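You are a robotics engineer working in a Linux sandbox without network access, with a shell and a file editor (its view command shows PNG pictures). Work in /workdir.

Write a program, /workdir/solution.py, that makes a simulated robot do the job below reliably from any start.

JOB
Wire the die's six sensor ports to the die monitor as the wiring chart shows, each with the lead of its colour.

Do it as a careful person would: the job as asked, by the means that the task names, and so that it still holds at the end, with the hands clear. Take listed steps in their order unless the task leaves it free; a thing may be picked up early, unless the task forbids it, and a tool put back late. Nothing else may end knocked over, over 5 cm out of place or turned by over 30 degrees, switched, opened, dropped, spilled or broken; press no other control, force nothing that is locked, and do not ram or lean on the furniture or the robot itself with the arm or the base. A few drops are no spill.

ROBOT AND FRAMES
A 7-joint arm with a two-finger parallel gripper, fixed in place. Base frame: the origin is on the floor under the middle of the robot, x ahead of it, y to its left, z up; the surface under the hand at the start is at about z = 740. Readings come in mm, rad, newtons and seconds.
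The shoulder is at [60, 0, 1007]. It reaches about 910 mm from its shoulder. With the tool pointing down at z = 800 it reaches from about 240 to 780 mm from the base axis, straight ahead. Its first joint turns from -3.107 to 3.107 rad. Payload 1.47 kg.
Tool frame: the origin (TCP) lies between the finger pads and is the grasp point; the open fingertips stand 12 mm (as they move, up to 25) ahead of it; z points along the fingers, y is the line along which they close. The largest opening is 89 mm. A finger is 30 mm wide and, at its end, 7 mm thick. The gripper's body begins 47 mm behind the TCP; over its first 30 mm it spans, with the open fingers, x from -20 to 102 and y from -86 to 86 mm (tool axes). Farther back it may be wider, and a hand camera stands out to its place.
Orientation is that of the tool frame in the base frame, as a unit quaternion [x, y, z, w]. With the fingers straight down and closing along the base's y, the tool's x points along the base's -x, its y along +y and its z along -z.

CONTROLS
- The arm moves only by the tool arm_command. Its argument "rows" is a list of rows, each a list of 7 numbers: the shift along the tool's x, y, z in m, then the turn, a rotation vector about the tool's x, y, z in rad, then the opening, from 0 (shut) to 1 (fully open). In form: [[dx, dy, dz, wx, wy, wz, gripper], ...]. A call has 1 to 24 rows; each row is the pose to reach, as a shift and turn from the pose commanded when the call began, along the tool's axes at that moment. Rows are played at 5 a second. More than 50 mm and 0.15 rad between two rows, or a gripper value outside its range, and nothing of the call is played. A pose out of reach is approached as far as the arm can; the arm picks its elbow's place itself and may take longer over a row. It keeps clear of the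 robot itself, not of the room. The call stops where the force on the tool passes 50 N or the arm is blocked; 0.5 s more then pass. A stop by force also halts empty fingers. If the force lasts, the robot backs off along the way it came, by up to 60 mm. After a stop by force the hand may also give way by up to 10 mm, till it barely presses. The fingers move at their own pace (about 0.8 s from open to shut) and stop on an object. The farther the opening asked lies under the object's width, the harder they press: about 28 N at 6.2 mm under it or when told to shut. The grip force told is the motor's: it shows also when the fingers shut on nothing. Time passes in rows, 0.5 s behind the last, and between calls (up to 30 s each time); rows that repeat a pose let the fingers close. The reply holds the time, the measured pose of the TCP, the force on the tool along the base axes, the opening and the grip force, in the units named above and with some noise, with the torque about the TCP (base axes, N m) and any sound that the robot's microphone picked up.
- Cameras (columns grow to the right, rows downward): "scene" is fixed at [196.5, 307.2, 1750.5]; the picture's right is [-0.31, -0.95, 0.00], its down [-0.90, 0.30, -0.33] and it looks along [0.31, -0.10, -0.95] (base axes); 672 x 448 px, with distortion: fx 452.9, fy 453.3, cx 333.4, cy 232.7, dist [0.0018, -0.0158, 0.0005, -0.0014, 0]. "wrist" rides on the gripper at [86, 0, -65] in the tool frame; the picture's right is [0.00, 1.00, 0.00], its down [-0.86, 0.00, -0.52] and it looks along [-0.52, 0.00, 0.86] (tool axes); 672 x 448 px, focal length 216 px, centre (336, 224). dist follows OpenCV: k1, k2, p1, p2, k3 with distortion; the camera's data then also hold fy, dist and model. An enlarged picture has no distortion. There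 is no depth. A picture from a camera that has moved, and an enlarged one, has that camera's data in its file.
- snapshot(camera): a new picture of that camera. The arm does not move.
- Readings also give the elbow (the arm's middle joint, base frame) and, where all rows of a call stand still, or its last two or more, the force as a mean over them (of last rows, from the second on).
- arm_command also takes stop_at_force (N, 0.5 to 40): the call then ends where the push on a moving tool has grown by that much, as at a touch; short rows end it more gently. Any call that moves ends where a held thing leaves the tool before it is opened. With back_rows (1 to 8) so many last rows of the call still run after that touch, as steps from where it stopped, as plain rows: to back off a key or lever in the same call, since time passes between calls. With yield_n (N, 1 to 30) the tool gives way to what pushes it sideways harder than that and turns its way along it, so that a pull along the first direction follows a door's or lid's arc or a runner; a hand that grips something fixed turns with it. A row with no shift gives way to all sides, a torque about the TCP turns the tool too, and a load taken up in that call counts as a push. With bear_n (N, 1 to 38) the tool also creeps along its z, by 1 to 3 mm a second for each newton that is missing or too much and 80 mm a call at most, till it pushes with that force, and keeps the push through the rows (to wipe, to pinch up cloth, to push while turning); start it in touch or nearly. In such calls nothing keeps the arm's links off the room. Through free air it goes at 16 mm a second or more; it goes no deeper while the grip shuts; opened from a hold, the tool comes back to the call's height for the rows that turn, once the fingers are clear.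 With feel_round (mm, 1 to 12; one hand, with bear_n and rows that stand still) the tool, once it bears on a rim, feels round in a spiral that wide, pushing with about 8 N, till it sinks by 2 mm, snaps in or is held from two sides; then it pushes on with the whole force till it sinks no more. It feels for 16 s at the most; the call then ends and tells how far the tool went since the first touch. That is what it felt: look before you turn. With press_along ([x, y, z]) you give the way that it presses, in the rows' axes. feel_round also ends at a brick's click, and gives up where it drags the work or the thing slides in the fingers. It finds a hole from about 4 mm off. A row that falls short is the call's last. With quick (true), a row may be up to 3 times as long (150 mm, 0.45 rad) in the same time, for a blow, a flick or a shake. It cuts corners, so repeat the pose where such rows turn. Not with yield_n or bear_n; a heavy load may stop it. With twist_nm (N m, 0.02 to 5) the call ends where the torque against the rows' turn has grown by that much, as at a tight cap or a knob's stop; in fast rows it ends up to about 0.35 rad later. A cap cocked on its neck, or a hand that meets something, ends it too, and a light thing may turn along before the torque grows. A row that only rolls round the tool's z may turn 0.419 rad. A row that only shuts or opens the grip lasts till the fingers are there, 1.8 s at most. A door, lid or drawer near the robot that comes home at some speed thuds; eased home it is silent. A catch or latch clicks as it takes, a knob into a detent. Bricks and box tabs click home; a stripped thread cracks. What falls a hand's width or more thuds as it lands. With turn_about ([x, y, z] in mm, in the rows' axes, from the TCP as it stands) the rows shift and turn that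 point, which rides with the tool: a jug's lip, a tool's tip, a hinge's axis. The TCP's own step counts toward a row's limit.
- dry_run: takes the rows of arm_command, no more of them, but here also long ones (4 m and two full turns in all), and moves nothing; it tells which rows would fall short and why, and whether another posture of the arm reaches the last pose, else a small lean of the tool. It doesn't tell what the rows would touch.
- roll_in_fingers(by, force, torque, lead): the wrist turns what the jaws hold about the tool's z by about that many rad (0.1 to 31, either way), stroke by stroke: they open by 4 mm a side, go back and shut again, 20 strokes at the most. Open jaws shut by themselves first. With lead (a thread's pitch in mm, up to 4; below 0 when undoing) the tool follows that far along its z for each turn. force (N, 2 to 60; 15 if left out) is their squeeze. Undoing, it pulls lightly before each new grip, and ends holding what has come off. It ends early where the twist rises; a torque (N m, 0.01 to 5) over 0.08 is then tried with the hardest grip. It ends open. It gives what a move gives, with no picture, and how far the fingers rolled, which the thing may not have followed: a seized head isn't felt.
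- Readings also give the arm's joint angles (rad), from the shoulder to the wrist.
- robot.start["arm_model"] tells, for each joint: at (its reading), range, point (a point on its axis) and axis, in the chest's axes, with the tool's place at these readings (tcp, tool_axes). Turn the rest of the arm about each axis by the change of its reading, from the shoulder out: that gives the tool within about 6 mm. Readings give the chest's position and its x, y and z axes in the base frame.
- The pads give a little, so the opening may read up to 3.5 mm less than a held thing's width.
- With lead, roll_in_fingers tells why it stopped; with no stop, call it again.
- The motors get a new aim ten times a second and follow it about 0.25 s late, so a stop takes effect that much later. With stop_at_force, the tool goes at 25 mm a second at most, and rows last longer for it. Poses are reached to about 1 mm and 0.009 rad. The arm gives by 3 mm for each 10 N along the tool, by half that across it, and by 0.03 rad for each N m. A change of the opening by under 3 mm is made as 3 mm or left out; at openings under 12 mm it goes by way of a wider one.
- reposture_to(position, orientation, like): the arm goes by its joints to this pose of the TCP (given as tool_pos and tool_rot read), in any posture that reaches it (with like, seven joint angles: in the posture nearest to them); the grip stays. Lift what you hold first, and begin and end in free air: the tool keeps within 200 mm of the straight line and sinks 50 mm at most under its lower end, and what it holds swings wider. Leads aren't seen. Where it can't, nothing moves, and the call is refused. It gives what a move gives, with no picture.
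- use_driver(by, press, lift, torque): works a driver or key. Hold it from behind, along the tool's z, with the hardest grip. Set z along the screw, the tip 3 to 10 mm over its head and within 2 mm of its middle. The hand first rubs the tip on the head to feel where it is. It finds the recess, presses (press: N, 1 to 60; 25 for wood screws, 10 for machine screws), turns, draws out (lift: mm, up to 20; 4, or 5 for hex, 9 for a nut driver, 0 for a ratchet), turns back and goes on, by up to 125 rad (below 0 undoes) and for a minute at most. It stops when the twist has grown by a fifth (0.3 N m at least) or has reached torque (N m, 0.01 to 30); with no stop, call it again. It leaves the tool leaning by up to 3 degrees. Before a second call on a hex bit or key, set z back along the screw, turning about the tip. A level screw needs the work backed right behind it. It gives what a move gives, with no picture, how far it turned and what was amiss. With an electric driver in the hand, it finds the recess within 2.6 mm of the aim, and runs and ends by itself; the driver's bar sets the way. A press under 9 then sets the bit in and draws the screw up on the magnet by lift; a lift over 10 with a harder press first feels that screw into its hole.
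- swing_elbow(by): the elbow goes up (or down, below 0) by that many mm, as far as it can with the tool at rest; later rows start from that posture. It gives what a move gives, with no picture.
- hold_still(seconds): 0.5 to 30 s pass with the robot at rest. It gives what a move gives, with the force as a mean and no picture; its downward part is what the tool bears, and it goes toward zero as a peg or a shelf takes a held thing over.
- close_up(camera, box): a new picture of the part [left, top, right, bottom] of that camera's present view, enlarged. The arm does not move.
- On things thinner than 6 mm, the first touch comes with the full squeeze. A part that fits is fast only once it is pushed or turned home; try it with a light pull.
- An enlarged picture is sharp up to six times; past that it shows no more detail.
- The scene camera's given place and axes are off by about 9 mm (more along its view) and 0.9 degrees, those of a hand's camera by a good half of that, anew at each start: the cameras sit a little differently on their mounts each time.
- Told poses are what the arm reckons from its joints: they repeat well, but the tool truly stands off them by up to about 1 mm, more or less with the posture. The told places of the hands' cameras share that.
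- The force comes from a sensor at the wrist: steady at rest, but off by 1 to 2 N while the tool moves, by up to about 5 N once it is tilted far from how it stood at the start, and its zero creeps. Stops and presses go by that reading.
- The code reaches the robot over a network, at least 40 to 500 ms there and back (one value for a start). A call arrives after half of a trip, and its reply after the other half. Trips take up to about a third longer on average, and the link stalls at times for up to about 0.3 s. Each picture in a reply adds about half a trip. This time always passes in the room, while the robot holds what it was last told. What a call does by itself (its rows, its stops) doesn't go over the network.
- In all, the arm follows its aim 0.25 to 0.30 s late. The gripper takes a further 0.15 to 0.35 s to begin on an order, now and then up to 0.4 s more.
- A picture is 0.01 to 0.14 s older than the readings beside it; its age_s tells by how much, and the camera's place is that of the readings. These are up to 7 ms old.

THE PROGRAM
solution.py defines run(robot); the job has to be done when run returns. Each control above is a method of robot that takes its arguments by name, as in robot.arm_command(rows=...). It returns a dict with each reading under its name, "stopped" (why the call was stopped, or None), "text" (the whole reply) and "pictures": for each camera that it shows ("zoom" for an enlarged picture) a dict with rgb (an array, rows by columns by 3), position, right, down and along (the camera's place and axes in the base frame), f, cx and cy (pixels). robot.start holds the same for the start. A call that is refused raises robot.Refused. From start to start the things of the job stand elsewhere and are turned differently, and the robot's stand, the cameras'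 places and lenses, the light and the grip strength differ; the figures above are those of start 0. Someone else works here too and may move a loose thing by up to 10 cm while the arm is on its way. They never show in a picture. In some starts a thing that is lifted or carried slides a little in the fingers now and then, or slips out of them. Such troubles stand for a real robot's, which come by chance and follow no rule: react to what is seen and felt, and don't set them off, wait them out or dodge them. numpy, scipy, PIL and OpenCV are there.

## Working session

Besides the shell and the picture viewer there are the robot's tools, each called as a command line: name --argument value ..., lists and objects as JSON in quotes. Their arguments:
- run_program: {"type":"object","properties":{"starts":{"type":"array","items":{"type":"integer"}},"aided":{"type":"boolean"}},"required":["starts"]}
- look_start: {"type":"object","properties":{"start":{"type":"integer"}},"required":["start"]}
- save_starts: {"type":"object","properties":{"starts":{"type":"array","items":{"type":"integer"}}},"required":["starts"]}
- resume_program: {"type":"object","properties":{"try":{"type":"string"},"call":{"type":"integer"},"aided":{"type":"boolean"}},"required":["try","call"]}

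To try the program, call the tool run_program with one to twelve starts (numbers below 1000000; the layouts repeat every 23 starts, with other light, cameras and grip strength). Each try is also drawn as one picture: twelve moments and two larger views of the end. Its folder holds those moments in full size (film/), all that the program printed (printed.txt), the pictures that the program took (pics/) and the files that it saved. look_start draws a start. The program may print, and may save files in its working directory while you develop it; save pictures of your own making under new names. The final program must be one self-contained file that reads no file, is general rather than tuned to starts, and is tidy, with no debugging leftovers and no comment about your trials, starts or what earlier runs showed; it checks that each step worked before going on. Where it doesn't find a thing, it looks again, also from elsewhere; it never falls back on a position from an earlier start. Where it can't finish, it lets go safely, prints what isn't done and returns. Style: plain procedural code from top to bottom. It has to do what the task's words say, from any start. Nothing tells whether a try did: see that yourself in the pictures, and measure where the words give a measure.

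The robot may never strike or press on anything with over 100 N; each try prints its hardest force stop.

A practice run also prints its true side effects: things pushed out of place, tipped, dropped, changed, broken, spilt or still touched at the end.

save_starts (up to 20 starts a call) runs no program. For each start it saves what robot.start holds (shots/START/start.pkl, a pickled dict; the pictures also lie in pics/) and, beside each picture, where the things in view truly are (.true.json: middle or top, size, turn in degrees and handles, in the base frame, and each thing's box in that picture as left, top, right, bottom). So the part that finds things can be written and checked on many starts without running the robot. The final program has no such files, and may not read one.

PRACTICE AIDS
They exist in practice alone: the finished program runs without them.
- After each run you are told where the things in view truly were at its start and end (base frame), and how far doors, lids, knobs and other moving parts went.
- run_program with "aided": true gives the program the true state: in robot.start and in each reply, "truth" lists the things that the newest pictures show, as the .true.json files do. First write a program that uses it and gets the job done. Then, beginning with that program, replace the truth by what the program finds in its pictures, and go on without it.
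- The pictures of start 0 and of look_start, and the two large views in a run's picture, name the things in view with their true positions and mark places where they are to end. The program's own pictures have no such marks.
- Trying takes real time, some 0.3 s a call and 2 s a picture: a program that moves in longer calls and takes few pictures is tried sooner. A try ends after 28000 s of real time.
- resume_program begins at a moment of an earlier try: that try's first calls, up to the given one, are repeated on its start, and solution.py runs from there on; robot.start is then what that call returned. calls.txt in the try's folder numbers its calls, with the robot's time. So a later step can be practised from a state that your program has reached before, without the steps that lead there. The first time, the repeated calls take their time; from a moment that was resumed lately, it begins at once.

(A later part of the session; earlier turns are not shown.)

```bash
cd /workdir && ls && wc -l src/*.py && cat src/a_head.py src/b_arm.py src/c_cam.py
```

```text
dev
pics
runs
shots
sol_022.py
sol_023.py
sol_026.py
sol_028.py
solution.py
src
src_018
src_021
src_022
src_026
src_028
start0
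   79 src/a_head.py
  128 src/b_arm.py
   57 src/c_cam.py
  184 src/d_ports.py
  175 src/e_plugs.py
   89 src/f_chart.py
  153 src/g_bench.py
  376 src/h_hand.py
   96 src/i_plan.py
  104 src/z_run.py
 1441 total
"""Wire the die's sensor ports to the die monitor as the wiring chart shows.

Lengths are in mm and angles in rad, in the base frame unless said otherwise.
"""
import cv2
import numpy as np
from scipy import ndimage
from scipy.optimize import least_squares, linear_sum_assignment
from scipy.spatial.distance import cdist
from scipy.spatial.transform import Rotation

UP = np.array([0.0, 0.0, 1.0])
DEG = np.pi / 180

SHOULDER = np.array([60.0, 0.0, 1007.0])

# The hand, in the tool frame. Each slice of it is (z, half its size in x, how far it stands out from the opening).
FULL_OPENING, PLUG_OPENING = 89.0, 23.0
CAMERA_MOUNT, CAMERA_LEAN = np.array([86.0, 0.0, -64.5]), 31.1 * DEG
FINGER_CORNER = np.array([15.0, 0.0, 25.0])
HAND_SLICES = np.array([(-95, 40, 45), (-47, 22, 42), (-36, 15, 35), (-20, 15, 20), (0, 15, 12), (5, 15, 7), (25, 15, 7)])

# The boxes: front, back and half length, from the middle of the row of ports.
BOXES = {"die": (-38.0, 90.0, 122.0), "monitor": (-38.0, 51.0, 116.0)}
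BOX_HEIGHT, PORT_PITCH, PORT_RADIUS, PORT_DEPTH = 49.4, 36.0, 11.0, 9.0

# A plug, measured back from the tip of its pin, and how the hand holds it.
PLUG_RADIUS, BODY_START, BODY_MIDDLE, BODY_END = 7.5, 21.0, 33.2, 45.4
GRIP_TILT, GRIP_BACK = 25 * DEG, 44.0

# The hand's tilt and roll for taking a plug: the first is fit for plugging it in, the others reach awkward places.
GRIPS = [(GRIP_TILT, 0), (0, 0), (2 * GRIP_TILT, 0), (0, 8 * DEG), (0, -8 * DEG), (0, 16 * DEG), (0, -16 * DEG)]

# The plug's rims: how far back each is, its radius, and half the arc of it that shows from behind.
REAR_FACE = 46.0
RIMS = np.array([(10, 7.5, 0.9), (21, 7.2, 1.0), (44, 7.5, 1.3), (46, 6.4, 2.1), (46, 4.4, 1.3), (56, 2.9, 1.6)])

# A lead: how far a loose plug lies from its other plug and from the port which that one is in, and how far from
# that port it may be lifted.
LEAD_SPAN, PORT_SPAN, ARCH_SPAN = 490.0, 410.0, 380.0

# A hanging lead: how high the hand is when its end is clear of the bench and when it touches, and how far aside.
HANG_HEIGHT, TOUCH_HEIGHT, HANG_OFFSET = 520.0, 490.0, 85.0

# How high over the bench the hand passes the leads that are plugged in.
CLEAR_HEIGHT = 250.0

# How far a box that stands on a cable is pushed at a time.
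SHOVE = 16.0

# The leads' colours, as hue and its spread in degrees.
HUES = {"red": (0, 14), "orange": (22, 12), "yellow": (47, 14), "green": (140, 28), "blue": (223, 16)}
COLOURS = (*HUES, "white")

state = {}


def unit(v):
    v = np.asarray(v, float)
    return v / max(np.linalg.norm(v), 1e-9)


def wrap(angle):
    return (angle + np.pi) % (2 * np.pi) - np.pi


def azimuth(v):
    return np.arctan2(v[1], v[0])


def heading(angle):
    return np.array([np.cos(angle), np.sin(angle), 0.0])


def outward(point):
    """The bearing of a point from the arm's shoulder."""
    return azimuth(point - SHOULDER)


# ---------------------------------------------------------------- moving the arm

def hand_axes(angles):
    """Tool axes for (yaw, tilt, roll).

    Yaw is the bearing of the hand's camera side, tilt swings the fingers from
    straight down toward that side, and roll leans the hand sideways.
    """
    yaw, tilt, roll = angles
    return Rotation.from_euler("ZXY", [yaw, roll, -tilt]).as_matrix() * [1, -1, -1]


def hand_angles(axes):
    yaw, roll, tilt = Rotation.from_matrix(axes * [1, -1, -1]).as_euler("ZXY")
    return np.array([yaw, -tilt, roll])


def note(reply):
    """Keep the readings of a reply; the yaw is counted on without jumps."""
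    state["reply"] = reply
    state["sounds"] += str(reply.get("heard") or "")
    state["pos"] = np.array(reply["tool_pos"], float)
    state["axes"] = Rotation.from_quat(reply["tool_rot"]).as_matrix()
    angles = hand_angles(state["axes"])
    around = state.get("yaw_near", outward(state["pos"]))
    angles[0] = around + wrap(angles[0] - around)
    state["angles"], state["yaw_near"] = angles, angles[0]
    return reply


def tool_pose(joints):
    """The tool's position and axes at these joint angles."""
    model = state["model"]
    turn, shift = np.eye(3), state["chest"]
    for at, point, axis, joint in zip(model["at"], model["point"], model["axis"], joints):
        step = cv2.Rodrigues(unit(axis) * (joint - at))[0]
        shift = shift + turn @ (point - step @ point)
        turn = turn @ step
    return turn @ model["tcp"] + shift, turn @ model["tool_axes"].T


def posture_for(pos, angles):
    """Joint angles that reach a pose with the elbow up and bent and the wrist not flipped; None if there are none."""
    low, high = state["model"]["range"].T + [[0.02], [-0.02]]
    low[3], low[4], high[4] = 0.62, -1.7, 1.7
    bearing, twist, goal = outward(pos), outward(pos) - angles[0], hand_axes(angles)
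    easy = np.clip([bearing, 0.3, 0, 2.0, 0, 0.7 - 1.5 * angles[1] * np.cos(twist), twist], low + 0.1, high - 0.1)

    def misses(joints):
        at, axes = tool_pose(joints)
        return np.r_[(at - pos) / 5, cv2.Rodrigues(goal @ axes.T)[0].ravel() * 60, joints[2] * 0.8, joints[4] * 0.5]

    fit = least_squares(misses, easy, bounds=(low, high), max_nfev=40, ftol=1e-3)
    return fit.x if np.linalg.norm(fit.fun[:6]) < 0.3 else None


def play(rows, **options):
    rows = [[float(v) for v in row] for row in rows]
    return note(state["robot"].arm_command(rows=rows, **options))


def glide(pos, angles=None, opening=None, step=40.0, **options):
    """Go straight to a pose, easing in and out. True if nothing stopped the arm."""
    pos = np.array(pos, float)
    angles = state["angles"].copy() if angles is None else np.array(angles, float)
    if opening is not None:
        state["grip"] = opening / FULL_OPENING
    while True:
        start, start_angles, axes = state["pos"], state["angles"], state["axes"]
        size = max(np.linalg.norm(pos - start) / step, np.abs(angles - start_angles).sum() / 0.13)
        part = min(1.0, 17 / max(size, 1e-6))
        count = max(1, int(np.ceil(size * part * 1.3)))
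        even = np.arange(1, count + 1) / count
        rows = []
        for share in part * (even - 0.3 * np.sin(2 * np.pi * even) / (2 * np.pi)):
            turn = axes.T @ hand_axes(start_angles + share * (angles - start_angles))
            rows.append([*(axes.T @ (pos - start) * share / 1000), *Rotation.from_matrix(turn).as_rotvec(),
                         state["grip"]])
        state["yaw_near"] = start_angles[0] + part * (angles[0] - start_angles[0]) / 2
        if play(rows + rows[-1:], **options)["stopped"]:
            return False
        if part == 1.0:
            return np.linalg.norm(state["pos"] - pos) < 12


def set_opening(opening):
    state["grip"] = opening / FULL_OPENING
    return play([[0, 0, 0, 0, 0, 0, state["grip"]]] * 2)


def hop(pos, angles, joints):
    """Go by the joints to a pose in free air, or straight where the arm finds no such way."""
    robot = state["robot"]
    try:
        reply = robot.reposture_to(position=[float(v) for v in pos], like=[float(v) for v in joints],
                                   orientation=Rotation.from_matrix(hand_axes(angles)).as_quat().tolist())
    except robot.Refused:
        return glide(pos, angles)
    state["yaw_near"] = angles[0]
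    note(reply)
    return np.linalg.norm(state["pos"] - pos) < 12


def swing_to(pos, angles):
    """Go to a pose in free air. The wrist passes its straight position in the arm's plane, so that it doesn't flip."""
    joints = posture_for(pos, angles)
    if joints is None:
        return False
    low, high = sorted([state["angles"][1], angles[1]])
    if low < 15 * DEG and high > 42 * DEG:
        middle = (state["pos"] + pos) / 2 + 20 * UP
        between = np.array([outward(middle), 28 * DEG, 0])
        passing = posture_for(middle, between)
        if passing is not None and not hop(middle, between, passing):
            return False
    return hop(pos, angles, joints)


def settle():
    return note(state["robot"].hold_still(seconds=0.5))


def viewing_pose(eye, yaw, lean):
    """The tool pose that puts the camera at eye, looking down and by lean toward yaw, counted from outward."""
    angles = np.array([outward(eye) + yaw, CAMERA_LEAN + lean, 0.0])
    return np.asarray(eye, float) - hand_axes(angles) @ CAMERA_MOUNT, angles


# ---------------------------------------------------------------- pictures

def corrected(view, mount=None):
    """The view with the camera's place put right by the mount's error (shift, turn; camera axes)."""
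    mount = state["mount"] if mount is None else mount
    eye, axes = view["told"]
    return dict(view, eye=eye + axes @ mount[:3], axes=axes @ cv2.Rodrigues(mount[3:6])[0])


def as_view(picture):
    axes = np.column_stack([picture["right"], picture["down"], picture["along"]])
    return corrected({"rgb": picture["rgb"], "f": picture["f"], "centre": np.array([picture["cx"], picture["cy"]]),
                      "told": (np.array(picture["position"], float), axes)})


def project(view, points):
    local = (points - view["eye"]) @ view["axes"]
    return view["centre"] + view["f"] * local[..., :2] / np.maximum(local[..., 2:], 1.0)


def at_height(view, pixels, z):
    """Where the rays through these pixels meet the level z."""
    flat = (np.asarray(pixels, float) - view["centre"]) / view["f"]
    rays = flat @ view["axes"][:, :2].T + view["axes"][:, 2]
    return view["eye"] + rays * ((z - view["eye"][2]) / rays[..., 2:])


def sample(image, view, points):
    """An image of this view, read at a two-dimensional array of points."""
    pixels = (project(view, points) - 0.5).astype(np.float32)
    return cv2.remap(image, pixels[..., 0], pixels[..., 1], cv2.INTER_LINEAR)


def level_grid(middle, half_x, half_y, spacing):
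    """Points on a level plane, laid out as the robot sees the bench: x upward, y to the left."""
    x = middle[0] + np.arange(half_x, -half_x, -spacing)[:, None]
    y = middle[1] + np.arange(half_y, -half_y, -spacing)[None, :]
    return np.stack(np.broadcast_arrays(x, y, middle[2]), axis=-1).astype(float)


def picture_of(points, most=6.0):
    """A new picture from the hand camera, enlarged to the part that holds these points."""
    offset, axes, lens = state["camera"]
    view = corrected(dict(lens, told=(state["pos"] + state["axes"] @ offset, state["axes"] @ axes)))
    size = np.array(view["rgb"].shape[1::-1], float)
    pixels = np.clip(project(view, np.asarray(points, float).reshape(-1, 3)), 0, size)
    low, high = pixels.min(axis=0), pixels.max(axis=0)
    half = size / 2 * np.clip(((high - low) / size).max(), 1 / most, 0.9)
    middle = np.clip((low + high) / 2, half, size - half)
    box = [int(round(v)) for v in (*(middle - half), *(middle + half))]
    return as_view(state["robot"].close_up(camera="wrist", box=box)["pictures"]["zoom"])


def around(point, radius):
    return point + radius * np.vstack([np.eye(3), -np.eye(3)])
```

```bash
cd /workdir && cat src/d_ports.py src/e_plugs.py
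```

```text
# ---------------------------------------------------------------- ports

def find_rings(view, middle, half_x, half_y, spacing=0.7):
    """The free ports on the level of middle, pale rings round a dark hole, as (point, how yellow it is around)."""
    grid = level_grid(middle, half_x, half_y, spacing)
    top = sample(view["rgb"], view, grid).astype(np.float32)
    n = int((PORT_RADIUS + 4) / spacing)
    radius = np.hypot(*np.mgrid[-n:n + 1, -n:n + 1]) * spacing
    ring = np.clip((PORT_RADIUS - radius) / spacing + 0.5, 0, 1) * np.clip((radius - 6) / spacing + 0.5, 0, 1)
    match = cv2.matchTemplate(top.min(axis=2), ring.astype(np.float32), cv2.TM_CCOEFF_NORMED)
    peaks = (match == ndimage.maximum_filter(match, n)) & (match > 0.68)
    rings = []
    for i, j in np.argwhere(peaks[1:-1, 1:-1]) + 1:
        fine = [0.5 * (a - c) / min(a - 2 * b + c, -1e-6) for a, b, c in (match[i - 1:i + 2, j], match[i, j - 1:j + 2])]
        patch = top[i:i + 2 * n + 1, j:j + 2 * n + 1]
        red, _, blue = np.median(patch[radius > PORT_RADIUS + 2], axis=0)
        if patch[radius < 3].max(axis=1).min() < 0.58 * np.median(patch[ring > 0.9].max(axis=1)):
            rings.append((grid[i + n, j + n] - spacing * np.array([*fine, 0]), (red - blue) / (red + blue + 20)))
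    return rings


def row_ports(row):
    """The six ports of a row (x, y, z, bearing of its back, rise to the left), from left to right."""
    return row[:3] + np.outer(2.5 - np.arange(6), heading(row[3] + np.pi / 2) + row[4] * UP) * PORT_PITCH


def find_rows(rings):
    """The die's and the monitor's row of ports among the rings, as far as all six are seen."""
    rows = {}
    for name, yellow in (("die", True), ("monitor", False)):
        points = np.array([point for point, tint in rings if (tint > 0.25) == yellow])
        for left in points:
            for right in points:
                span = left - right
                if span[1] > 0 and abs(np.linalg.norm(span) / (5 * PORT_PITCH) - 1) < 0.08:
                    even = np.linspace(left, right, 6)
                    if np.linalg.norm(even[:, None] - points, axis=2).min(axis=1).max() < 3:
                        rows[name] = np.array([*(left + right) / 2, azimuth(span) - np.pi / 2, 0.0])
    return rows


def sight_ports(view, name):
    """The ports of a box that a view shows near their known places, as (index, point)."""
    ports = row_ports(state["rows"][name])
    sightings = []
    for point, tint in find_rings(view, state["rows"][name][:3], 75, 135):
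        misses = np.linalg.norm(ports - point, axis=1)
        if misses.min() < 0.45 * PORT_PITCH and (tint > 0.25) == (name == "die"):
            sightings.append((misses.argmin(), point))
    return sightings


def calibrate(views):
    """Fit the camera's mount and both rows to the ports seen from several sides. Gives the usual miss."""
    names = list(state["rows"])
    seen = []
    for view in views:
        for k, name in enumerate(names):
            sightings = sight_ports(view, name)
            if len(sightings) >= 2:
                seen.append((view, k, [i for i, _ in sightings], project(view, np.array([p for _, p in sightings]))))

    def misses(guess):
        parts = [guess[:3] * 0.15, guess[3:6] * 80, guess[10::5] * 10]
        for view, k, indices, pixels in seen:
            ports = row_ports(guess[6 + 5 * k:11 + 5 * k])[indices]
            scale = np.linalg.norm(ports - view["eye"], axis=1, keepdims=True) / view["f"]
            parts.append(((project(corrected(view, guess[:6]), ports) - pixels) * scale).ravel())
        return np.concatenate(parts)

    fit = least_squares(misses, np.concatenate([state["mount"], *state["rows"].values()]), loss="soft_l1",
                        f_scale=0.7, x_scale="jac")
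    state["mount"] = fit.x[:6]
    state["rows"] = {name: fit.x[6 + 5 * k:11 + 5 * k] for k, name in enumerate(names)}
    state["bench"] = min(row[2] for row in state["rows"].values()) - BOX_HEIGHT
    return np.percentile(np.abs(fit.fun), 75) if len(seen) >= len(views) else np.inf


def free_ports(name):
    return sorted(ports[name] for colour, ports in state["wiring"].items() if (colour, name) not in state["plugged"])


def track_row(name, view, slack):
    """Follow a box by the rings of its free ports, if it stands more than slack off. True if they show its place.

    The rings all look alike, so one of them alone is no proof of a move by a port's pitch or more.
    """
    row, free = state["rows"][name], free_ports(name)
    rings = np.array([point[0] + 1j * point[1] for point, tint in find_rings(view, row[:3], 140, 220)
                      if (tint > 0.25) == (name == "die")])
    if not free or not len(rings):
        return False
    along = 1j * (2.5 - np.array(free)) * PORT_PITCH
    middle, turn = row[0] + 1j * row[1], np.exp(1j * row[3])
    turns = [turn] + [(a - b) / (along[0] - along[-1]) for a in rings for b in rings if a != b and len(free) > 1]
    places = [(middle, turn)] + [(ring - t / abs(t) * along[0], t / abs(t)) for t in turns for ring in rings
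                                 if abs(t / turn - 1) < 0.7]
    best = None
    for centre, way in places:
        gaps = rings - (centre + way * along)[:, None]
        gaps = gaps[np.arange(len(free)), np.abs(gaps).argmin(axis=1)]
        seen = np.abs(gaps) < 7
        moved = abs(centre - middle) + 100 * abs(way - turn)
        score = seen.sum() - moved / 200 - 1.1 * (moved > 0.75 * PORT_PITCH)
        if (moved == 0 or seen.all()) and moved < 190 and score > (best[0] if best else 0):
            best = (score, centre, way, along[seen], (centre + way * along + gaps)[seen])
    if not best:
        return False
    _, centre, way, along, found = best
    if np.ptp(along.imag) > 1.5 * PORT_PITCH:
        way = np.exp(1j * np.angle(np.vdot(along - along.mean(), found)))
    centre = (found - way * along).mean()
    if abs(centre - middle) + 60 * abs(way - turn) > slack:
        state["rows"][name] = np.array([centre.real, centre.imag, row[2], np.angle(way), row[4]])
    return True


def box_frame(name, points):
    """Points as (behind the row, to its left, over the bench)."""
    row = state["rows"][name]
    return (points - [*row[:2], state["bench"]]) @ np.column_stack([heading(row[3]), heading(row[3] + np.pi / 2), UP])


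def box_gap(points):
    """How far points are from the boxes, the plugs that stand in them and the chart behind them."""
    gap = boxes_middle()[0] + 90 - points[..., 0] + np.clip(np.abs(points[..., 1] - boxes_middle()[1]) - 330, 0, None)
    for name, (front, back, half) in BOXES.items():
        local = box_frame(name, points)
        solids = [([front, -half, 0], [back, half, BOX_HEIGHT])]
        if any(box == name for _, box in state["plugged"]):
            solids.append(([-8, -100, 0], [8, 100, BOX_HEIGHT + 70]))
        for low, high in solids:
            gap = np.minimum(gap, np.linalg.norm(local - np.clip(local, low, high), axis=-1))
    return gap


def boxes_middle():
    return np.mean([row[:3] for row in state["rows"].values()], axis=0)


def row_corners(name):
    return np.vstack([around(port, 28) for port in row_ports(state["rows"][name])[[0, 5]]])


def find_boxes():
    """Look down on the bench until both rows of ports are found. Gives the views that showed them."""
    level = state["bench"] + BOX_HEIGHT
    for x, y, lean in ((430, 120, 10), (500, 250, 5), (500, 0, 5), (380, 170, 0)):
        if not swing_to(*viewing_pose(np.array([x, y, level + 400]), 0, lean * DEG)):
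            continue
        settle()
        rows, views = {}, []
        for aside in (50, 250, -150):
            middle = np.array([x + 220, y + aside, level])
            views.append(picture_of(around(middle, 200), 2.0))
            rows = {**find_rows(find_rings(views[-1], middle, 260, 350, 1.0)), **rows}
            if len(rows) == 2:
                state["rows"] = rows
                return views
    return []


def survey_ports():
    """Find both boxes, then view their ports from several sides to calibrate the hand camera."""
    for _ in range(2):
        views = find_boxes()
        if not views:
            continue
        for name, yaw, lean, eye in (("die", 80, -45, (-50, 120, 250)), ("die", -90, -45, (-50, -120, 250)),
                                     ("die", 0, -25, (-30, 0, 230)), ("die", 0, 28, (-110, 0, 180)),
                                     ("monitor", 0, 28, (-110, -40, 180)), ("monitor", 0, -5, (-110, -120, 230)),
                                     ("monitor", -80, -35, (-90, -100, 240))):
            poses = [viewing_pose(state["rows"][name][:3] + eye + [shift, 0, 0], yaw * DEG, lean * DEG)
                     for shift in (0, -50, 50, -100)]
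            if any(swing_to(*pose) for pose in poses):
                settle()
                views.append(picture_of(row_corners(name)))
        if len(views) >= 5:
            calibrate(views)
            if calibrate([corrected(view) for view in views]) < 1.5:
                return True
    return False


# ---------------------------------------------------------------- finding plugs
# A plug is a dict of its colour, its pin's tip and the axis that points out of the pin.

def balance(views):
    """Take the colour of the bench, which fills most of these views, for grey."""
    pixels = np.vstack([view["rgb"][::4, ::4].reshape(-1, 3) for view in views]) + 4.0
    state["grey"] = np.median(pixels / pixels[:, 1:2], axis=0).astype(np.float32)


def likeness(rgb, colour):
    """How much each pixel has the colour: 0 to 1, or for white a level that counts only against its surroundings."""
    rgb = cv2.GaussianBlur(rgb.astype(np.float32), (0, 0), 0.7) / state["grey"]
    hue, saturation, value = cv2.split(cv2.cvtColor(rgb, cv2.COLOR_RGB2HSV))
    saturation = saturation * value / (value + 8)
    if colour == "white":
        warmth = np.clip((rgb[..., 0] - rgb[..., 2]) / (value + 8), -0.08, 0.06)
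        return 1.2 * np.log(value + 8) + 6 * warmth - 5 * np.clip(saturation - 0.14, 0, 0.3)
    middle, spread = HUES[colour]
    off = np.abs((hue - middle + 180) % 360 - 180)
    return np.clip((saturation - 0.1) / 0.4, 0, 1) * np.clip((spread - off) / 4, 0, 1)


def colour_map(rgb, colour):
    """Where a level picture of 1 mm a pixel shows a lead's colour, from 0 to 1."""
    level = likeness(rgb, colour)
    if colour != "white":
        return level
    ground = np.maximum(level, likeness(np.dstack([rgb.min(axis=2)] * 3), colour))
    ground = cv2.medianBlur(np.clip(ground * 35, 0, 255).astype(np.uint8), 51) / np.float32(35)
    return np.clip((level - ground - 0.12) / 0.3, 0, 1)


def plug_pattern():
    """Points (along the axis from the body's middle, across) and weights that tell a lying plug from the rest."""
    parts = (((-10, 10), (-4, 0, 4), 0.7), ((-34, -16), (0,), 0.4), ((-34, -22), (-8, 8), -0.3),
             ((-10, 10), (-14, 14), -0.4), ((20, 32), (-3, 3), -0.4))
    points = [[(a, b) for a in np.linspace(*along, 6) for b in across] for along, across, _ in parts]
    return np.vstack(points), np.concatenate([[part[2] / len(p)] * len(p) for part, p in zip(parts, points)])


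def spot_plugs(shown, grid, colour):
    """The plugs in a colour map over a level grid, the likeliest first."""
    thick = cv2.GaussianBlur(shown, (0, 0), 4.5)
    pattern, weights = plug_pattern()
    turns = np.arange(0, 2 * np.pi, 7.5 * DEG)
    turned = (pattern @ [1, 1j]) * np.exp(1j * turns)[:, None]
    shifts = (np.arange(-6, 7, 2)[:, None] + 1j * np.arange(-4, 5, 2)).ravel() * np.exp(1j * turns)[:, None]
    found = []
    for i, j in np.argwhere((thick == ndimage.maximum_filter(thick, 21)) & (thick > 0.5)):
        if any(np.linalg.norm(grid[i, j] - body_of(plug)) < 12 for plug in found):
            continue
        offsets = shifts[:, :, None] + turned[:, None]
        scores = ndimage.map_coordinates(shown, [i - offsets.real, j - offsets.imag], order=1) @ weights
        k, m = np.unravel_index(scores.argmax(), scores.shape)
        if scores[k, m] > 0.55:
            axis = heading(turns[k])
            tip = grid[i, j] + [shifts[k, m].real, shifts[k, m].imag, 0] + BODY_MIDDLE * axis
            found.append({"colour": colour, "tip": tip, "axis": axis, "score": scores[k, m]})
    found.sort(key=lambda plug: -plug["score"])
    return [plug for k, plug in enumerate(found)
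            if all(np.linalg.norm(body_of(plug) - body_of(other)) > 14 for other in found[:k])]


def body_of(plug):
    return plug["tip"] - BODY_MIDDLE * plug["axis"]


def plug_outline(tip, axis, eye):
    """Points on the outline of a plug's coloured body as seen from eye, and the way outward at each."""
    aside = np.cross(axis, eye - tip)
    graze = np.arccos(min(PLUG_RADIUS / np.linalg.norm(aside), 1))
    aside = unit(aside)
    facing = np.cross(aside, axis)
    rear = 0.5 + np.clip((tip - BODY_END * axis - eye) @ axis / 25, -1, 1) / 2
    sides = np.linspace(BODY_START + 2.5, BODY_END - 2.5, 6)
    back = np.r_[sides, sides, [BODY_START] * 7, [BODY_END] * 4]
    turn = np.r_[[graze] * 6, [-graze] * 6, np.linspace(-0.9, 0.9, 7),
                 np.array([0.85, 1.05, -0.85, -1.05]) * (1 - 2 * round(rear)) + np.pi * round(rear)]
    radial = np.outer(np.cos(turn), facing) + np.outer(np.sin(turn), aside)
    radius = PLUG_RADIUS - np.r_[[0] * 12, [0.3] * 7, [0.6] * 4]
    outward = np.vstack([radial[:12], [axis] * 7, [-axis] * 4])
    return tip - np.outer(back, axis) + radial * radius[:, None], outward


def fit_outline(views, colour, place, spread, reaches=(5.0, 3.0, 1.5)):
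    """Fit a plug's outline to the edges of its colour in the views.

    place(x) gives the plug's tip and axis for the unknowns x, whose likely size is spread.
    Gives the tip, the axis and the share of the outline that lies on an edge.
    """
    levels = [likeness(view["rgb"], colour) for view in views]
    guess = np.zeros(len(spread))
    for reach in reaches:
        edges = []
        for view, level in zip(views, levels):
            points, outward = plug_outline(*place(guess), view["eye"])
            pixels = project(view, points)
            normals = project(view, points + outward) - pixels
            normals /= np.linalg.norm(normals, axis=1, keepdims=True) + 1e-9
            scale = view["f"] / ((points[0] - view["eye"]) @ view["axes"][:, 2])
            spacing = max(0.12, 0.4 / scale)
            steps = np.arange(-reach - 1, reach + 1, spacing)
            lines = pixels[:, None] + normals[:, None] * steps[:, None] * scale - 0.5
            profiles = ndimage.map_coordinates(level, [lines[..., 1], lines[..., 0]], order=1, mode="nearest")
            drops = -ndimage.gaussian_filter1d(profiles, 2.5, axis=1, order=1) * 6.3
            best = (drops * np.exp(-0.5 * (steps / reach) ** 2)).argmax(axis=1)
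            weights = np.clip(drops[np.arange(len(best)), best] / 0.2 - 0.25, 0, 1) * min(1.0, scale / 3)
            edges.append((view, pixels + normals * steps[best, None] * scale, normals / scale, weights))

        def gaps(x):
            return [((project(view, plug_outline(*place(x), view["eye"])[0]) - pixels) * normals).sum(axis=1)
                    for view, pixels, normals, _ in edges]

        def misses(x):
            return np.concatenate([*(gap * edge[3] for gap, edge in zip(gaps(x), edges)), 0.3 * x / spread])

        guess = least_squares(misses, guess, loss="cauchy", f_scale=0.2 * reach, x_scale=spread, max_nfev=15).x
    _, _, normals, weights = edges[-1]
    fitting = (np.abs(gaps(guess)[-1]) < 0.5 + 0.5 * np.linalg.norm(normals, axis=1)) & (weights > 0.3 * weights.max())
    return *place(guess), fitting.mean()


def fit_lying(views, plug, rise=0.3):
    """A plug on the bench, placed exactly; rise is how far it may be from lying flat."""
    middle, bearing, pitch = body_of(plug), azimuth(plug["axis"]), np.arcsin(plug["axis"][2])

    def place(x):
        axis = heading(bearing + x[3]) * np.cos(pitch + x[4]) + UP * np.sin(pitch + x[4])
        return middle + x[:3] + BODY_MIDDLE * axis, axis

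    tip, axis, share = fit_outline(views, plug["colour"], place, np.array([8, 8, rise, 0.3, rise / 60]))
    return dict(plug, tip=tip, axis=axis, share=share)


def edge_field(rgb, blur):
    """The products of a picture's gradients (xx, 2xy, yy), in units that its grain stays under."""
    gy, gx = np.gradient(cv2.GaussianBlur(np.sqrt(rgb.astype(np.float32) + 5), (0, 0), blur), axis=(0, 1))
    field = np.dstack([(gx * gx).sum(axis=2), 2 * (gx * gy).sum(axis=2), (gy * gy).sum(axis=2)])
    return field / (9 * np.median(field[..., 0] + field[..., 2]) + 1e-6)


def rim_match(view, field, places):
    """How well edges run along the rims of a plug at these places (x, y, z of its rear face, tilt), from 0 to 1."""
    x, y, z, tilt = places.T[..., None, None]
    back, radius, arc = RIMS.T[..., None]
    turn = arc * np.linspace(-1, 1, 13)
    along, over = REAR_FACE - back, radius * np.cos(turn)
    pixels = project(view, np.stack([x - along * np.cos(tilt) - over * np.sin(tilt), y + radius * np.sin(turn),
                                     z + along * np.sin(tilt) - over * np.cos(tilt)], axis=-1))
    dx, dy = np.moveaxis(np.gradient(pixels, axis=2), -1, 0)
    read = cv2.remap(field, (pixels.reshape(len(places), -1, 2) - 0.5).astype(np.float32), None, cv2.INTER_LINEAR)
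    xx, xy, yy = np.moveaxis(read.reshape(*dx.shape, 3), -1, 0)
    across = np.clip(xx * dy * dy - xy * dx * dy + yy * dx * dx, 0, None) / (dx * dx + dy * dy)
    return (np.sqrt(across) / (1 + np.sqrt(xx + yy))).mean(axis=(1, 2))


def fit_rims(view, tip, axis):
    """Fit a plug between the fingers to a view in the tool frame, from where it was. Gives tip, axis and match."""
    known = np.r_[tip - REAR_FACE * axis, np.arcsin(axis[2])]
    sight = unit((known[:3] - view["eye"]) * [1, 0, 1])
    ways = np.array([[*sight, 0], [0, 1, 0, 0], [sight[2], 0, -sight[0], 0], [0, 0, 0, DEG]])
    places = np.array([[*known[:3], tilt * DEG] for tilt in (-10, 0, 10, 20, 30, 40)] + [known])
    for blur, steps, counts in ((2.0, (5, 0.8, 0.4, 1.5), (2, 1, 22, 3)), (1.4, (1.6, 0.25, 0.15, 0.6), (2, 2, 2, 2)),
                                (1.0, (0.7, 0.1, 0.06, 0.3), (2, 1, 2, 2)), (1.0, (0.3, 0.05, 0.03, 0.12), (2, 1, 2, 2))):
        field = edge_field(view["rgb"], blur)
        shifts = np.stack(np.meshgrid(*[step * np.arange(-n, n + 1) for step, n in zip(steps, counts)]), axis=-1)
        for k in range(len(places) - (blur == 2.0)):
            near = places[k] + shifts.reshape(-1, 4) @ ways
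            places[k] = near[rim_match(view, field, near).argmax()]
    matches = rim_match(view, field, places)
    best = (matches - 0.25 * np.abs(places[:, 3] - known[3]).clip(0, 0.3)).argmax()
    axis = np.array([-np.cos(places[best, 3]), 0, np.sin(places[best, 3])])
    return places[best, :3] + REAR_FACE * axis, axis, matches[best]
```

```bash
cd /workdir && cat src/f_chart.py src/g_bench.py
```

```text
# ---------------------------------------------------------------- the chart

def glyph(mask):
    """The ink of one character, brought to a common size and contrast."""
    x, y, width, height = cv2.boundingRect(mask.astype(np.uint8))
    ink = cv2.resize(mask[y:y + height, x:x + width].astype(np.float32), (16, 24), interpolation=cv2.INTER_AREA)
    ink = cv2.GaussianBlur(ink, (0, 0), 1.2).ravel()
    return unit(ink - ink.mean())


def recognise(masks, characters):
    """Which of the characters each mask shows, none of them twice, and the poorest match."""
    models = []
    for character in characters:
        drawn = cv2.putText(np.zeros((120, 120), np.uint8), character, (20, 95), cv2.FONT_HERSHEY_SIMPLEX, 3, 1, 11)
        if character == "1":
            drawn[90:101, 30:85] = 1
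        models.append(glyph(drawn > 0))
    match = np.array([glyph(mask) for mask in masks]) @ np.transpose(models)
    rows, columns = linear_sum_assignment(-match)
    return columns.tolist(), match[rows, columns].min()


def find_swatch(face, paper, colour):
    """The middle, the way along and the size of the chart's patch of one colour; None if it isn't seen."""
    mask = cv2.morphologyEx((likeness(face, colour) > 0.4).astype(np.uint8), cv2.MORPH_CLOSE, np.ones((5, 5)))
    for outline in sorted(cv2.findContours(mask, cv2.RETR_EXTERNAL, cv2.CHAIN_APPROX_SIMPLE)[0],
                          key=cv2.contourArea, reverse=True)[:8]:
        corners = cv2.boxPoints(cv2.minAreaRect(outline))
        short, long = sorted([corners[1] - corners[0], corners[2] - corners[1]], key=np.linalg.norm)
        height, width, middle = np.linalg.norm(short), np.linalg.norm(long), corners.mean(axis=0)
        beside = middle + np.outer([-0.75, -0.65, 0.65, 0.75], long)
        if (height > 15 and 2.5 < width / height < 6 and cv2.contourArea(outline) > 0.6 * width * height
                and ndimage.map_coordinates(paper, beside.T[::-1], order=0).all()):
            return middle, unit(long) * np.sign(long[0]), width, height
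    return None


def chart_in(view):
    """The wiring that a view shows (None if it can't be read) and the places of the patches that it shows.

    The wiring holds the index of the die's and the monitor's port for each colour.
    The white lead's patch looks like the paper, so it takes the two ports that are left.
    """
    foot = boxes_middle() * [1, 1, 0] + [130, 0, state["bench"]]
    grid = (foot + np.arange(380, 0, -0.7)[:, None, None] * np.array([0.2, 0, 1])
            + np.arange(380, -380, -0.7)[None, :, None] * np.array([0, 1, 0]))
    face = sample(view["rgb"], view, grid)
    pale = face.min(axis=2)
    level = cv2.morphologyEx(pale, cv2.MORPH_CLOSE, np.ones((21, 21)))
    paper = level > 0.5 * np.percentile(level, 97)
    _, labels, stats, middles = cv2.connectedComponentsWithStats(((pale < 0.6 * level) & paper).astype(np.uint8))
    letters, digits, patches = [], [], []
    for middle, way, width, height in filter(None, (find_swatch(face, paper, colour) for colour in HUES)):
        patches.append(grid[int(middle[1]), int(middle[0])])
        along, across = (middles - middle) @ way / width, (middles - middle) @ [-way[1], way[0]] / height
        wide, tall = stats[:, 2] / height, stats[:, 3] / height
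        large = (np.abs(across) < 0.75) & (tall > 0.65) & (tall < 1.4) & (wide > 0.3) & (wide < 1.4)
        left = np.flatnonzero(large & (along > -2.5) & (along < -1))
        right = np.flatnonzero(large & (along > 0.6) & (along < 1.5))
        if len(left) and len(right):
            letters.append(labels == left[along[left].argmin()])
            digits.append(labels == right[along[right].argmin()])
    if len(letters) < len(HUES):
        return None, patches
    (die, letter_match), (monitor, digit_match) = recognise(letters, "ABCDEF"), recognise(digits, "123456")
    if min(letter_match, digit_match) < 0.3:
        return None, patches
    die, monitor = (ports + [i for i in range(6) if i not in ports] for ports in (die, monitor))
    return {colour: {"die": a, "monitor": b} for colour, a, b in zip(COLOURS, die, monitor)}, patches


def read_chart():
    """Look at the chart behind the boxes until two pictures give the same wiring."""
    middle, readings = boxes_middle(), []
    for eye in ((-110, 0, 240), (-90, -70, 280), (-110, 80, 260), (-160, 0, 300)):
        if not swing_to(*viewing_pose(middle + eye, 0, 35 * DEG)):
            continue
        corners = middle + [[190, 280, 260], [190, -280, 260], [130, 0, -50]]
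        for _ in range(2):
            wiring, patches = chart_in(picture_of(corners))
            if wiring and wiring in readings:
                return wiring
            readings.append(wiring)
            if patches:
                corners = np.vstack([np.add(patches, [0, 210, 45]), np.add(patches, [0, -130, -45])])
    return next(filter(None, readings[::-1]), None)


# ---------------------------------------------------------------- what lies on the bench

def open_ends(colour):
    """The boxes that a lead is still to be plugged into."""
    return [name for name in BOXES if (colour, name) not in state["plugged"]]


def port_of(colour, name):
    return row_ports(state["rows"][name])[state["wiring"][colour][name]]


def other_box(name):
    return next(other for other in BOXES if other != name)


def anchor_of(colour):
    """The port that a half plugged lead is in."""
    return port_of(colour, other_box(open_ends(colour)[0]))


def find_edge(view):
    """The bench's front edge, where it drops to the darker floor, as a point on it and the way inward."""
    grid = level_grid([boxes_middle()[0] - 320, boxes_middle()[1], state["bench"]], 130, 400, 2.0)
    level = np.log(cv2.medianBlur(sample(view["rgb"], view, grid)[..., 0], 11) + 8.0)
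    drop, columns = level[:-6] - level[6:], np.arange(level.shape[1])
    slopes, rows = np.linspace(-0.12, 0.12, 49), np.arange(len(drop))
    lines = rows[:, None, None] + slopes[:, None] * (columns - columns.mean())
    drops = ndimage.map_coordinates(drop, [lines, np.broadcast_to(columns, lines.shape)], order=1).clip(-0.3, 0.3)
    row, k = np.unravel_index(drops.mean(axis=2).argmax(), lines.shape[:2])
    return grid[row + 3].mean(axis=0), unit([1, -slopes[k], 0])


def on_bench(points):
    """How far points lie behind the bench's front edge."""
    return (points - state["edge"][0]) @ state["edge"][1]


def bench_in(view, grid):
    """Which points of a level grid a view shows, with no box in the way."""
    hidden = np.zeros(view["rgb"].shape[:2], np.uint8)
    for name, (front, back, half) in BOXES.items():
        row = state["rows"][name]
        corners = np.array([row[:3] + a * heading(row[3]) + b * heading(row[3] + np.pi / 2) - c * UP
                            for a in (front, back) for b in (-half, half) for c in (0, BOX_HEIGHT)])
        if ((corners - view["eye"]) @ view["axes"][:, 2]).min() > 20:
            cv2.fillConvexPoly(hidden, cv2.convexHull(project(view, corners).astype(np.int32)), 255)
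    return sample(255 - hidden, view, grid) == 255


def gaps_between(pieces):
    """The shortest lines that join the visible pieces of a lead, each as points along it."""
    joined, rest, lines = pieces[:1], pieces[1:], []
    while rest:
        known = np.vstack(joined)
        distances = [cdist(piece, known) for piece in rest]
        k = np.argmin([table.min() for table in distances])
        i, j = np.unravel_index(distances[k].argmin(), distances[k].shape)
        lines.append(np.linspace(rest[k][i], known[j], 20))
        joined.append(rest.pop(k))
    return lines


def map_leads(views, grid):
    """The unfinished leads in a level grid of 1 mm: their plugs, points and gaps, and the room around them."""
    top, seen = np.zeros(grid.shape, np.uint8), np.zeros(grid.shape[:2], bool)
    for view in views:
        shown = sample(np.full(view["rgb"].shape[:2], 255, np.uint8), view, grid) == 255
        top[shown], seen[shown] = sample(view["rgb"], view, grid)[shown], bench_in(view, grid)[shown]
    seen &= (on_bench(grid) > 6) & (grid[..., 0] < boxes_middle()[0] + 80)
    top[~seen] = np.median(top[seen], axis=0) if seen.any() else 0
    scene, masks = {"grid": grid, "plugs": {}, "points": {}, "gaps": {}, "room": {}}, {}
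    for colour in filter(open_ends, COLOURS):
        shown = colour_map(top, colour) * seen
        scene["plugs"][colour] = spot_plugs(shown, grid, colour)[:len(open_ends(colour))]
        core = cv2.morphologyEx((shown > 0.5).astype(np.uint8), cv2.MORPH_OPEN, np.ones((3, 3)))
        count, labels, stats, _ = cv2.connectedComponentsWithStats((shown > 0.35).astype(np.uint8))
        long = np.flatnonzero((stats[:, 2:4].max(axis=1) > 18) & (np.bincount(labels[core > 0], minlength=count) > 40))
        masks[colour] = np.isin(labels, long).astype(np.uint8)
        scene["points"][colour] = grid[masks[colour] > 0]
        for plug in scene["plugs"][colour]:
            ends = [(grid[0, 0] - plug["tip"] + back * plug["axis"])[1::-1].round().astype(int) for back in (15, 38)]
            cv2.line(masks[colour], *ends, 1, 13)
        scene["gaps"][colour] = gaps_between([grid[labels == label][::4] for label in long])
    for colour in masks:
        others = sum((mask for other, mask in masks.items() if other != colour), np.zeros(seen.shape))
        scene["room"][colour] = cv2.distanceTransform((others == 0).astype(np.uint8), cv2.DIST_L2, 3)
    return scene


def room_at(scene, colour, points):
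    """How far points on the bench are from the leads of other colours."""
    cells = np.moveaxis((scene["grid"][0, 0] - points)[..., :2], -1, 0)
    return ndimage.map_coordinates(scene["room"][colour], cells.reshape(2, -1), order=1, cval=99).reshape(cells.shape[1:])


def cable_hold(scene, colour, place, way):
    """A hold on a cable near a place, told like a plug that points about that way; None if no bare cable is there."""
    points = scene["points"][colour]
    for radius in (16, 12):
        near = points[np.linalg.norm((points - place)[:, :2], axis=1) < radius]
        if len(near) < 30:
            return None
        place = near.mean(axis=0)
    spreads, ways = np.linalg.eigh(np.cov(near[:, :2].T))
    axis = np.array([*ways[:, 1], 0]) * np.sign(ways[:, 1] @ way[:2] + 1e-9)
    if spreads[0] > 7 or spreads[1] < 30:
        return None
    return {"colour": colour, "tip": place + GRIP_BACK * axis, "axis": axis, "cable": True}


def crossings(scene, colour):
    """How many times other leads lie across this one."""
    return sum((room_at(scene, colour, gap) < 3).mean() > 0.4 for gap in scene["gaps"][colour])


def caught_under(scene, name, colours):
    """Where these leads run farthest under a box's front, or along its foot: points in the box's frame."""
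    front, back, half = BOXES[name]
    parts = [part for colour in colours for part in (scene["points"][colour], *scene["gaps"][colour])]
    points = box_frame(name, np.vstack([np.zeros((0, 3)), *parts]))
    points = points[(points[:, 0] > front - 12) & (points[:, 0] < back) & (np.abs(points[:, 1]) < half)]
    deepest = points[:, 0].max(initial=front - 12)
    return points[points[:, 0] > deepest - max(3, 0.7 * (deepest - front))]


def check_ports(name, view):
    """Forget the plugs that have come out of a box: their ports show empty in the view and again in a closer one."""
    for index, point in sight_ports(view, name):
        colour = next((c for c, ports in state["wiring"].items() if ports[name] == index), None)
        if (colour, name) in state["plugged"] and index in dict(sight_ports(picture_of(around(point, 60)), name)):
            state["plugged"].remove((colour, name))


def survey_bench(aside=0.0):
    """Look down on the whole bench from over its middle, or from so far to the left of it."""
    middle = boxes_middle()
    eye = middle + [-200, aside, 400]
    set_opening(FULL_OPENING)
    if not any(swing_to(*viewing_pose(eye + shift, -outward(eye), -9 * DEG))
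               for shift in ([0, 0, 0], [-40, -aside / 6, -30], [30, 0, -40], [-60, -aside / 3, -60])):
        return None
    settle()
    halves = [middle + [-140, side, -BOX_HEIGHT] for side in (-270, 270)]
    views = [picture_of([half + [270, 290, 0], half - [230, 290, 0]]) for half in halves]
    if "edge" not in state:
        balance(views)
        state["edge"] = find_edge(picture_of([middle + [-180, 400, -BOX_HEIGHT], middle - [460, 400, BOX_HEIGHT]]))
    for name, view in zip(BOXES, views):
        track_row(name, view, 8.0)
        check_ports(name, view)
    return map_leads(views, level_grid([middle[0] - 150, middle[1], state["bench"] + PLUG_RADIUS], 260, 560, 1.0))
```

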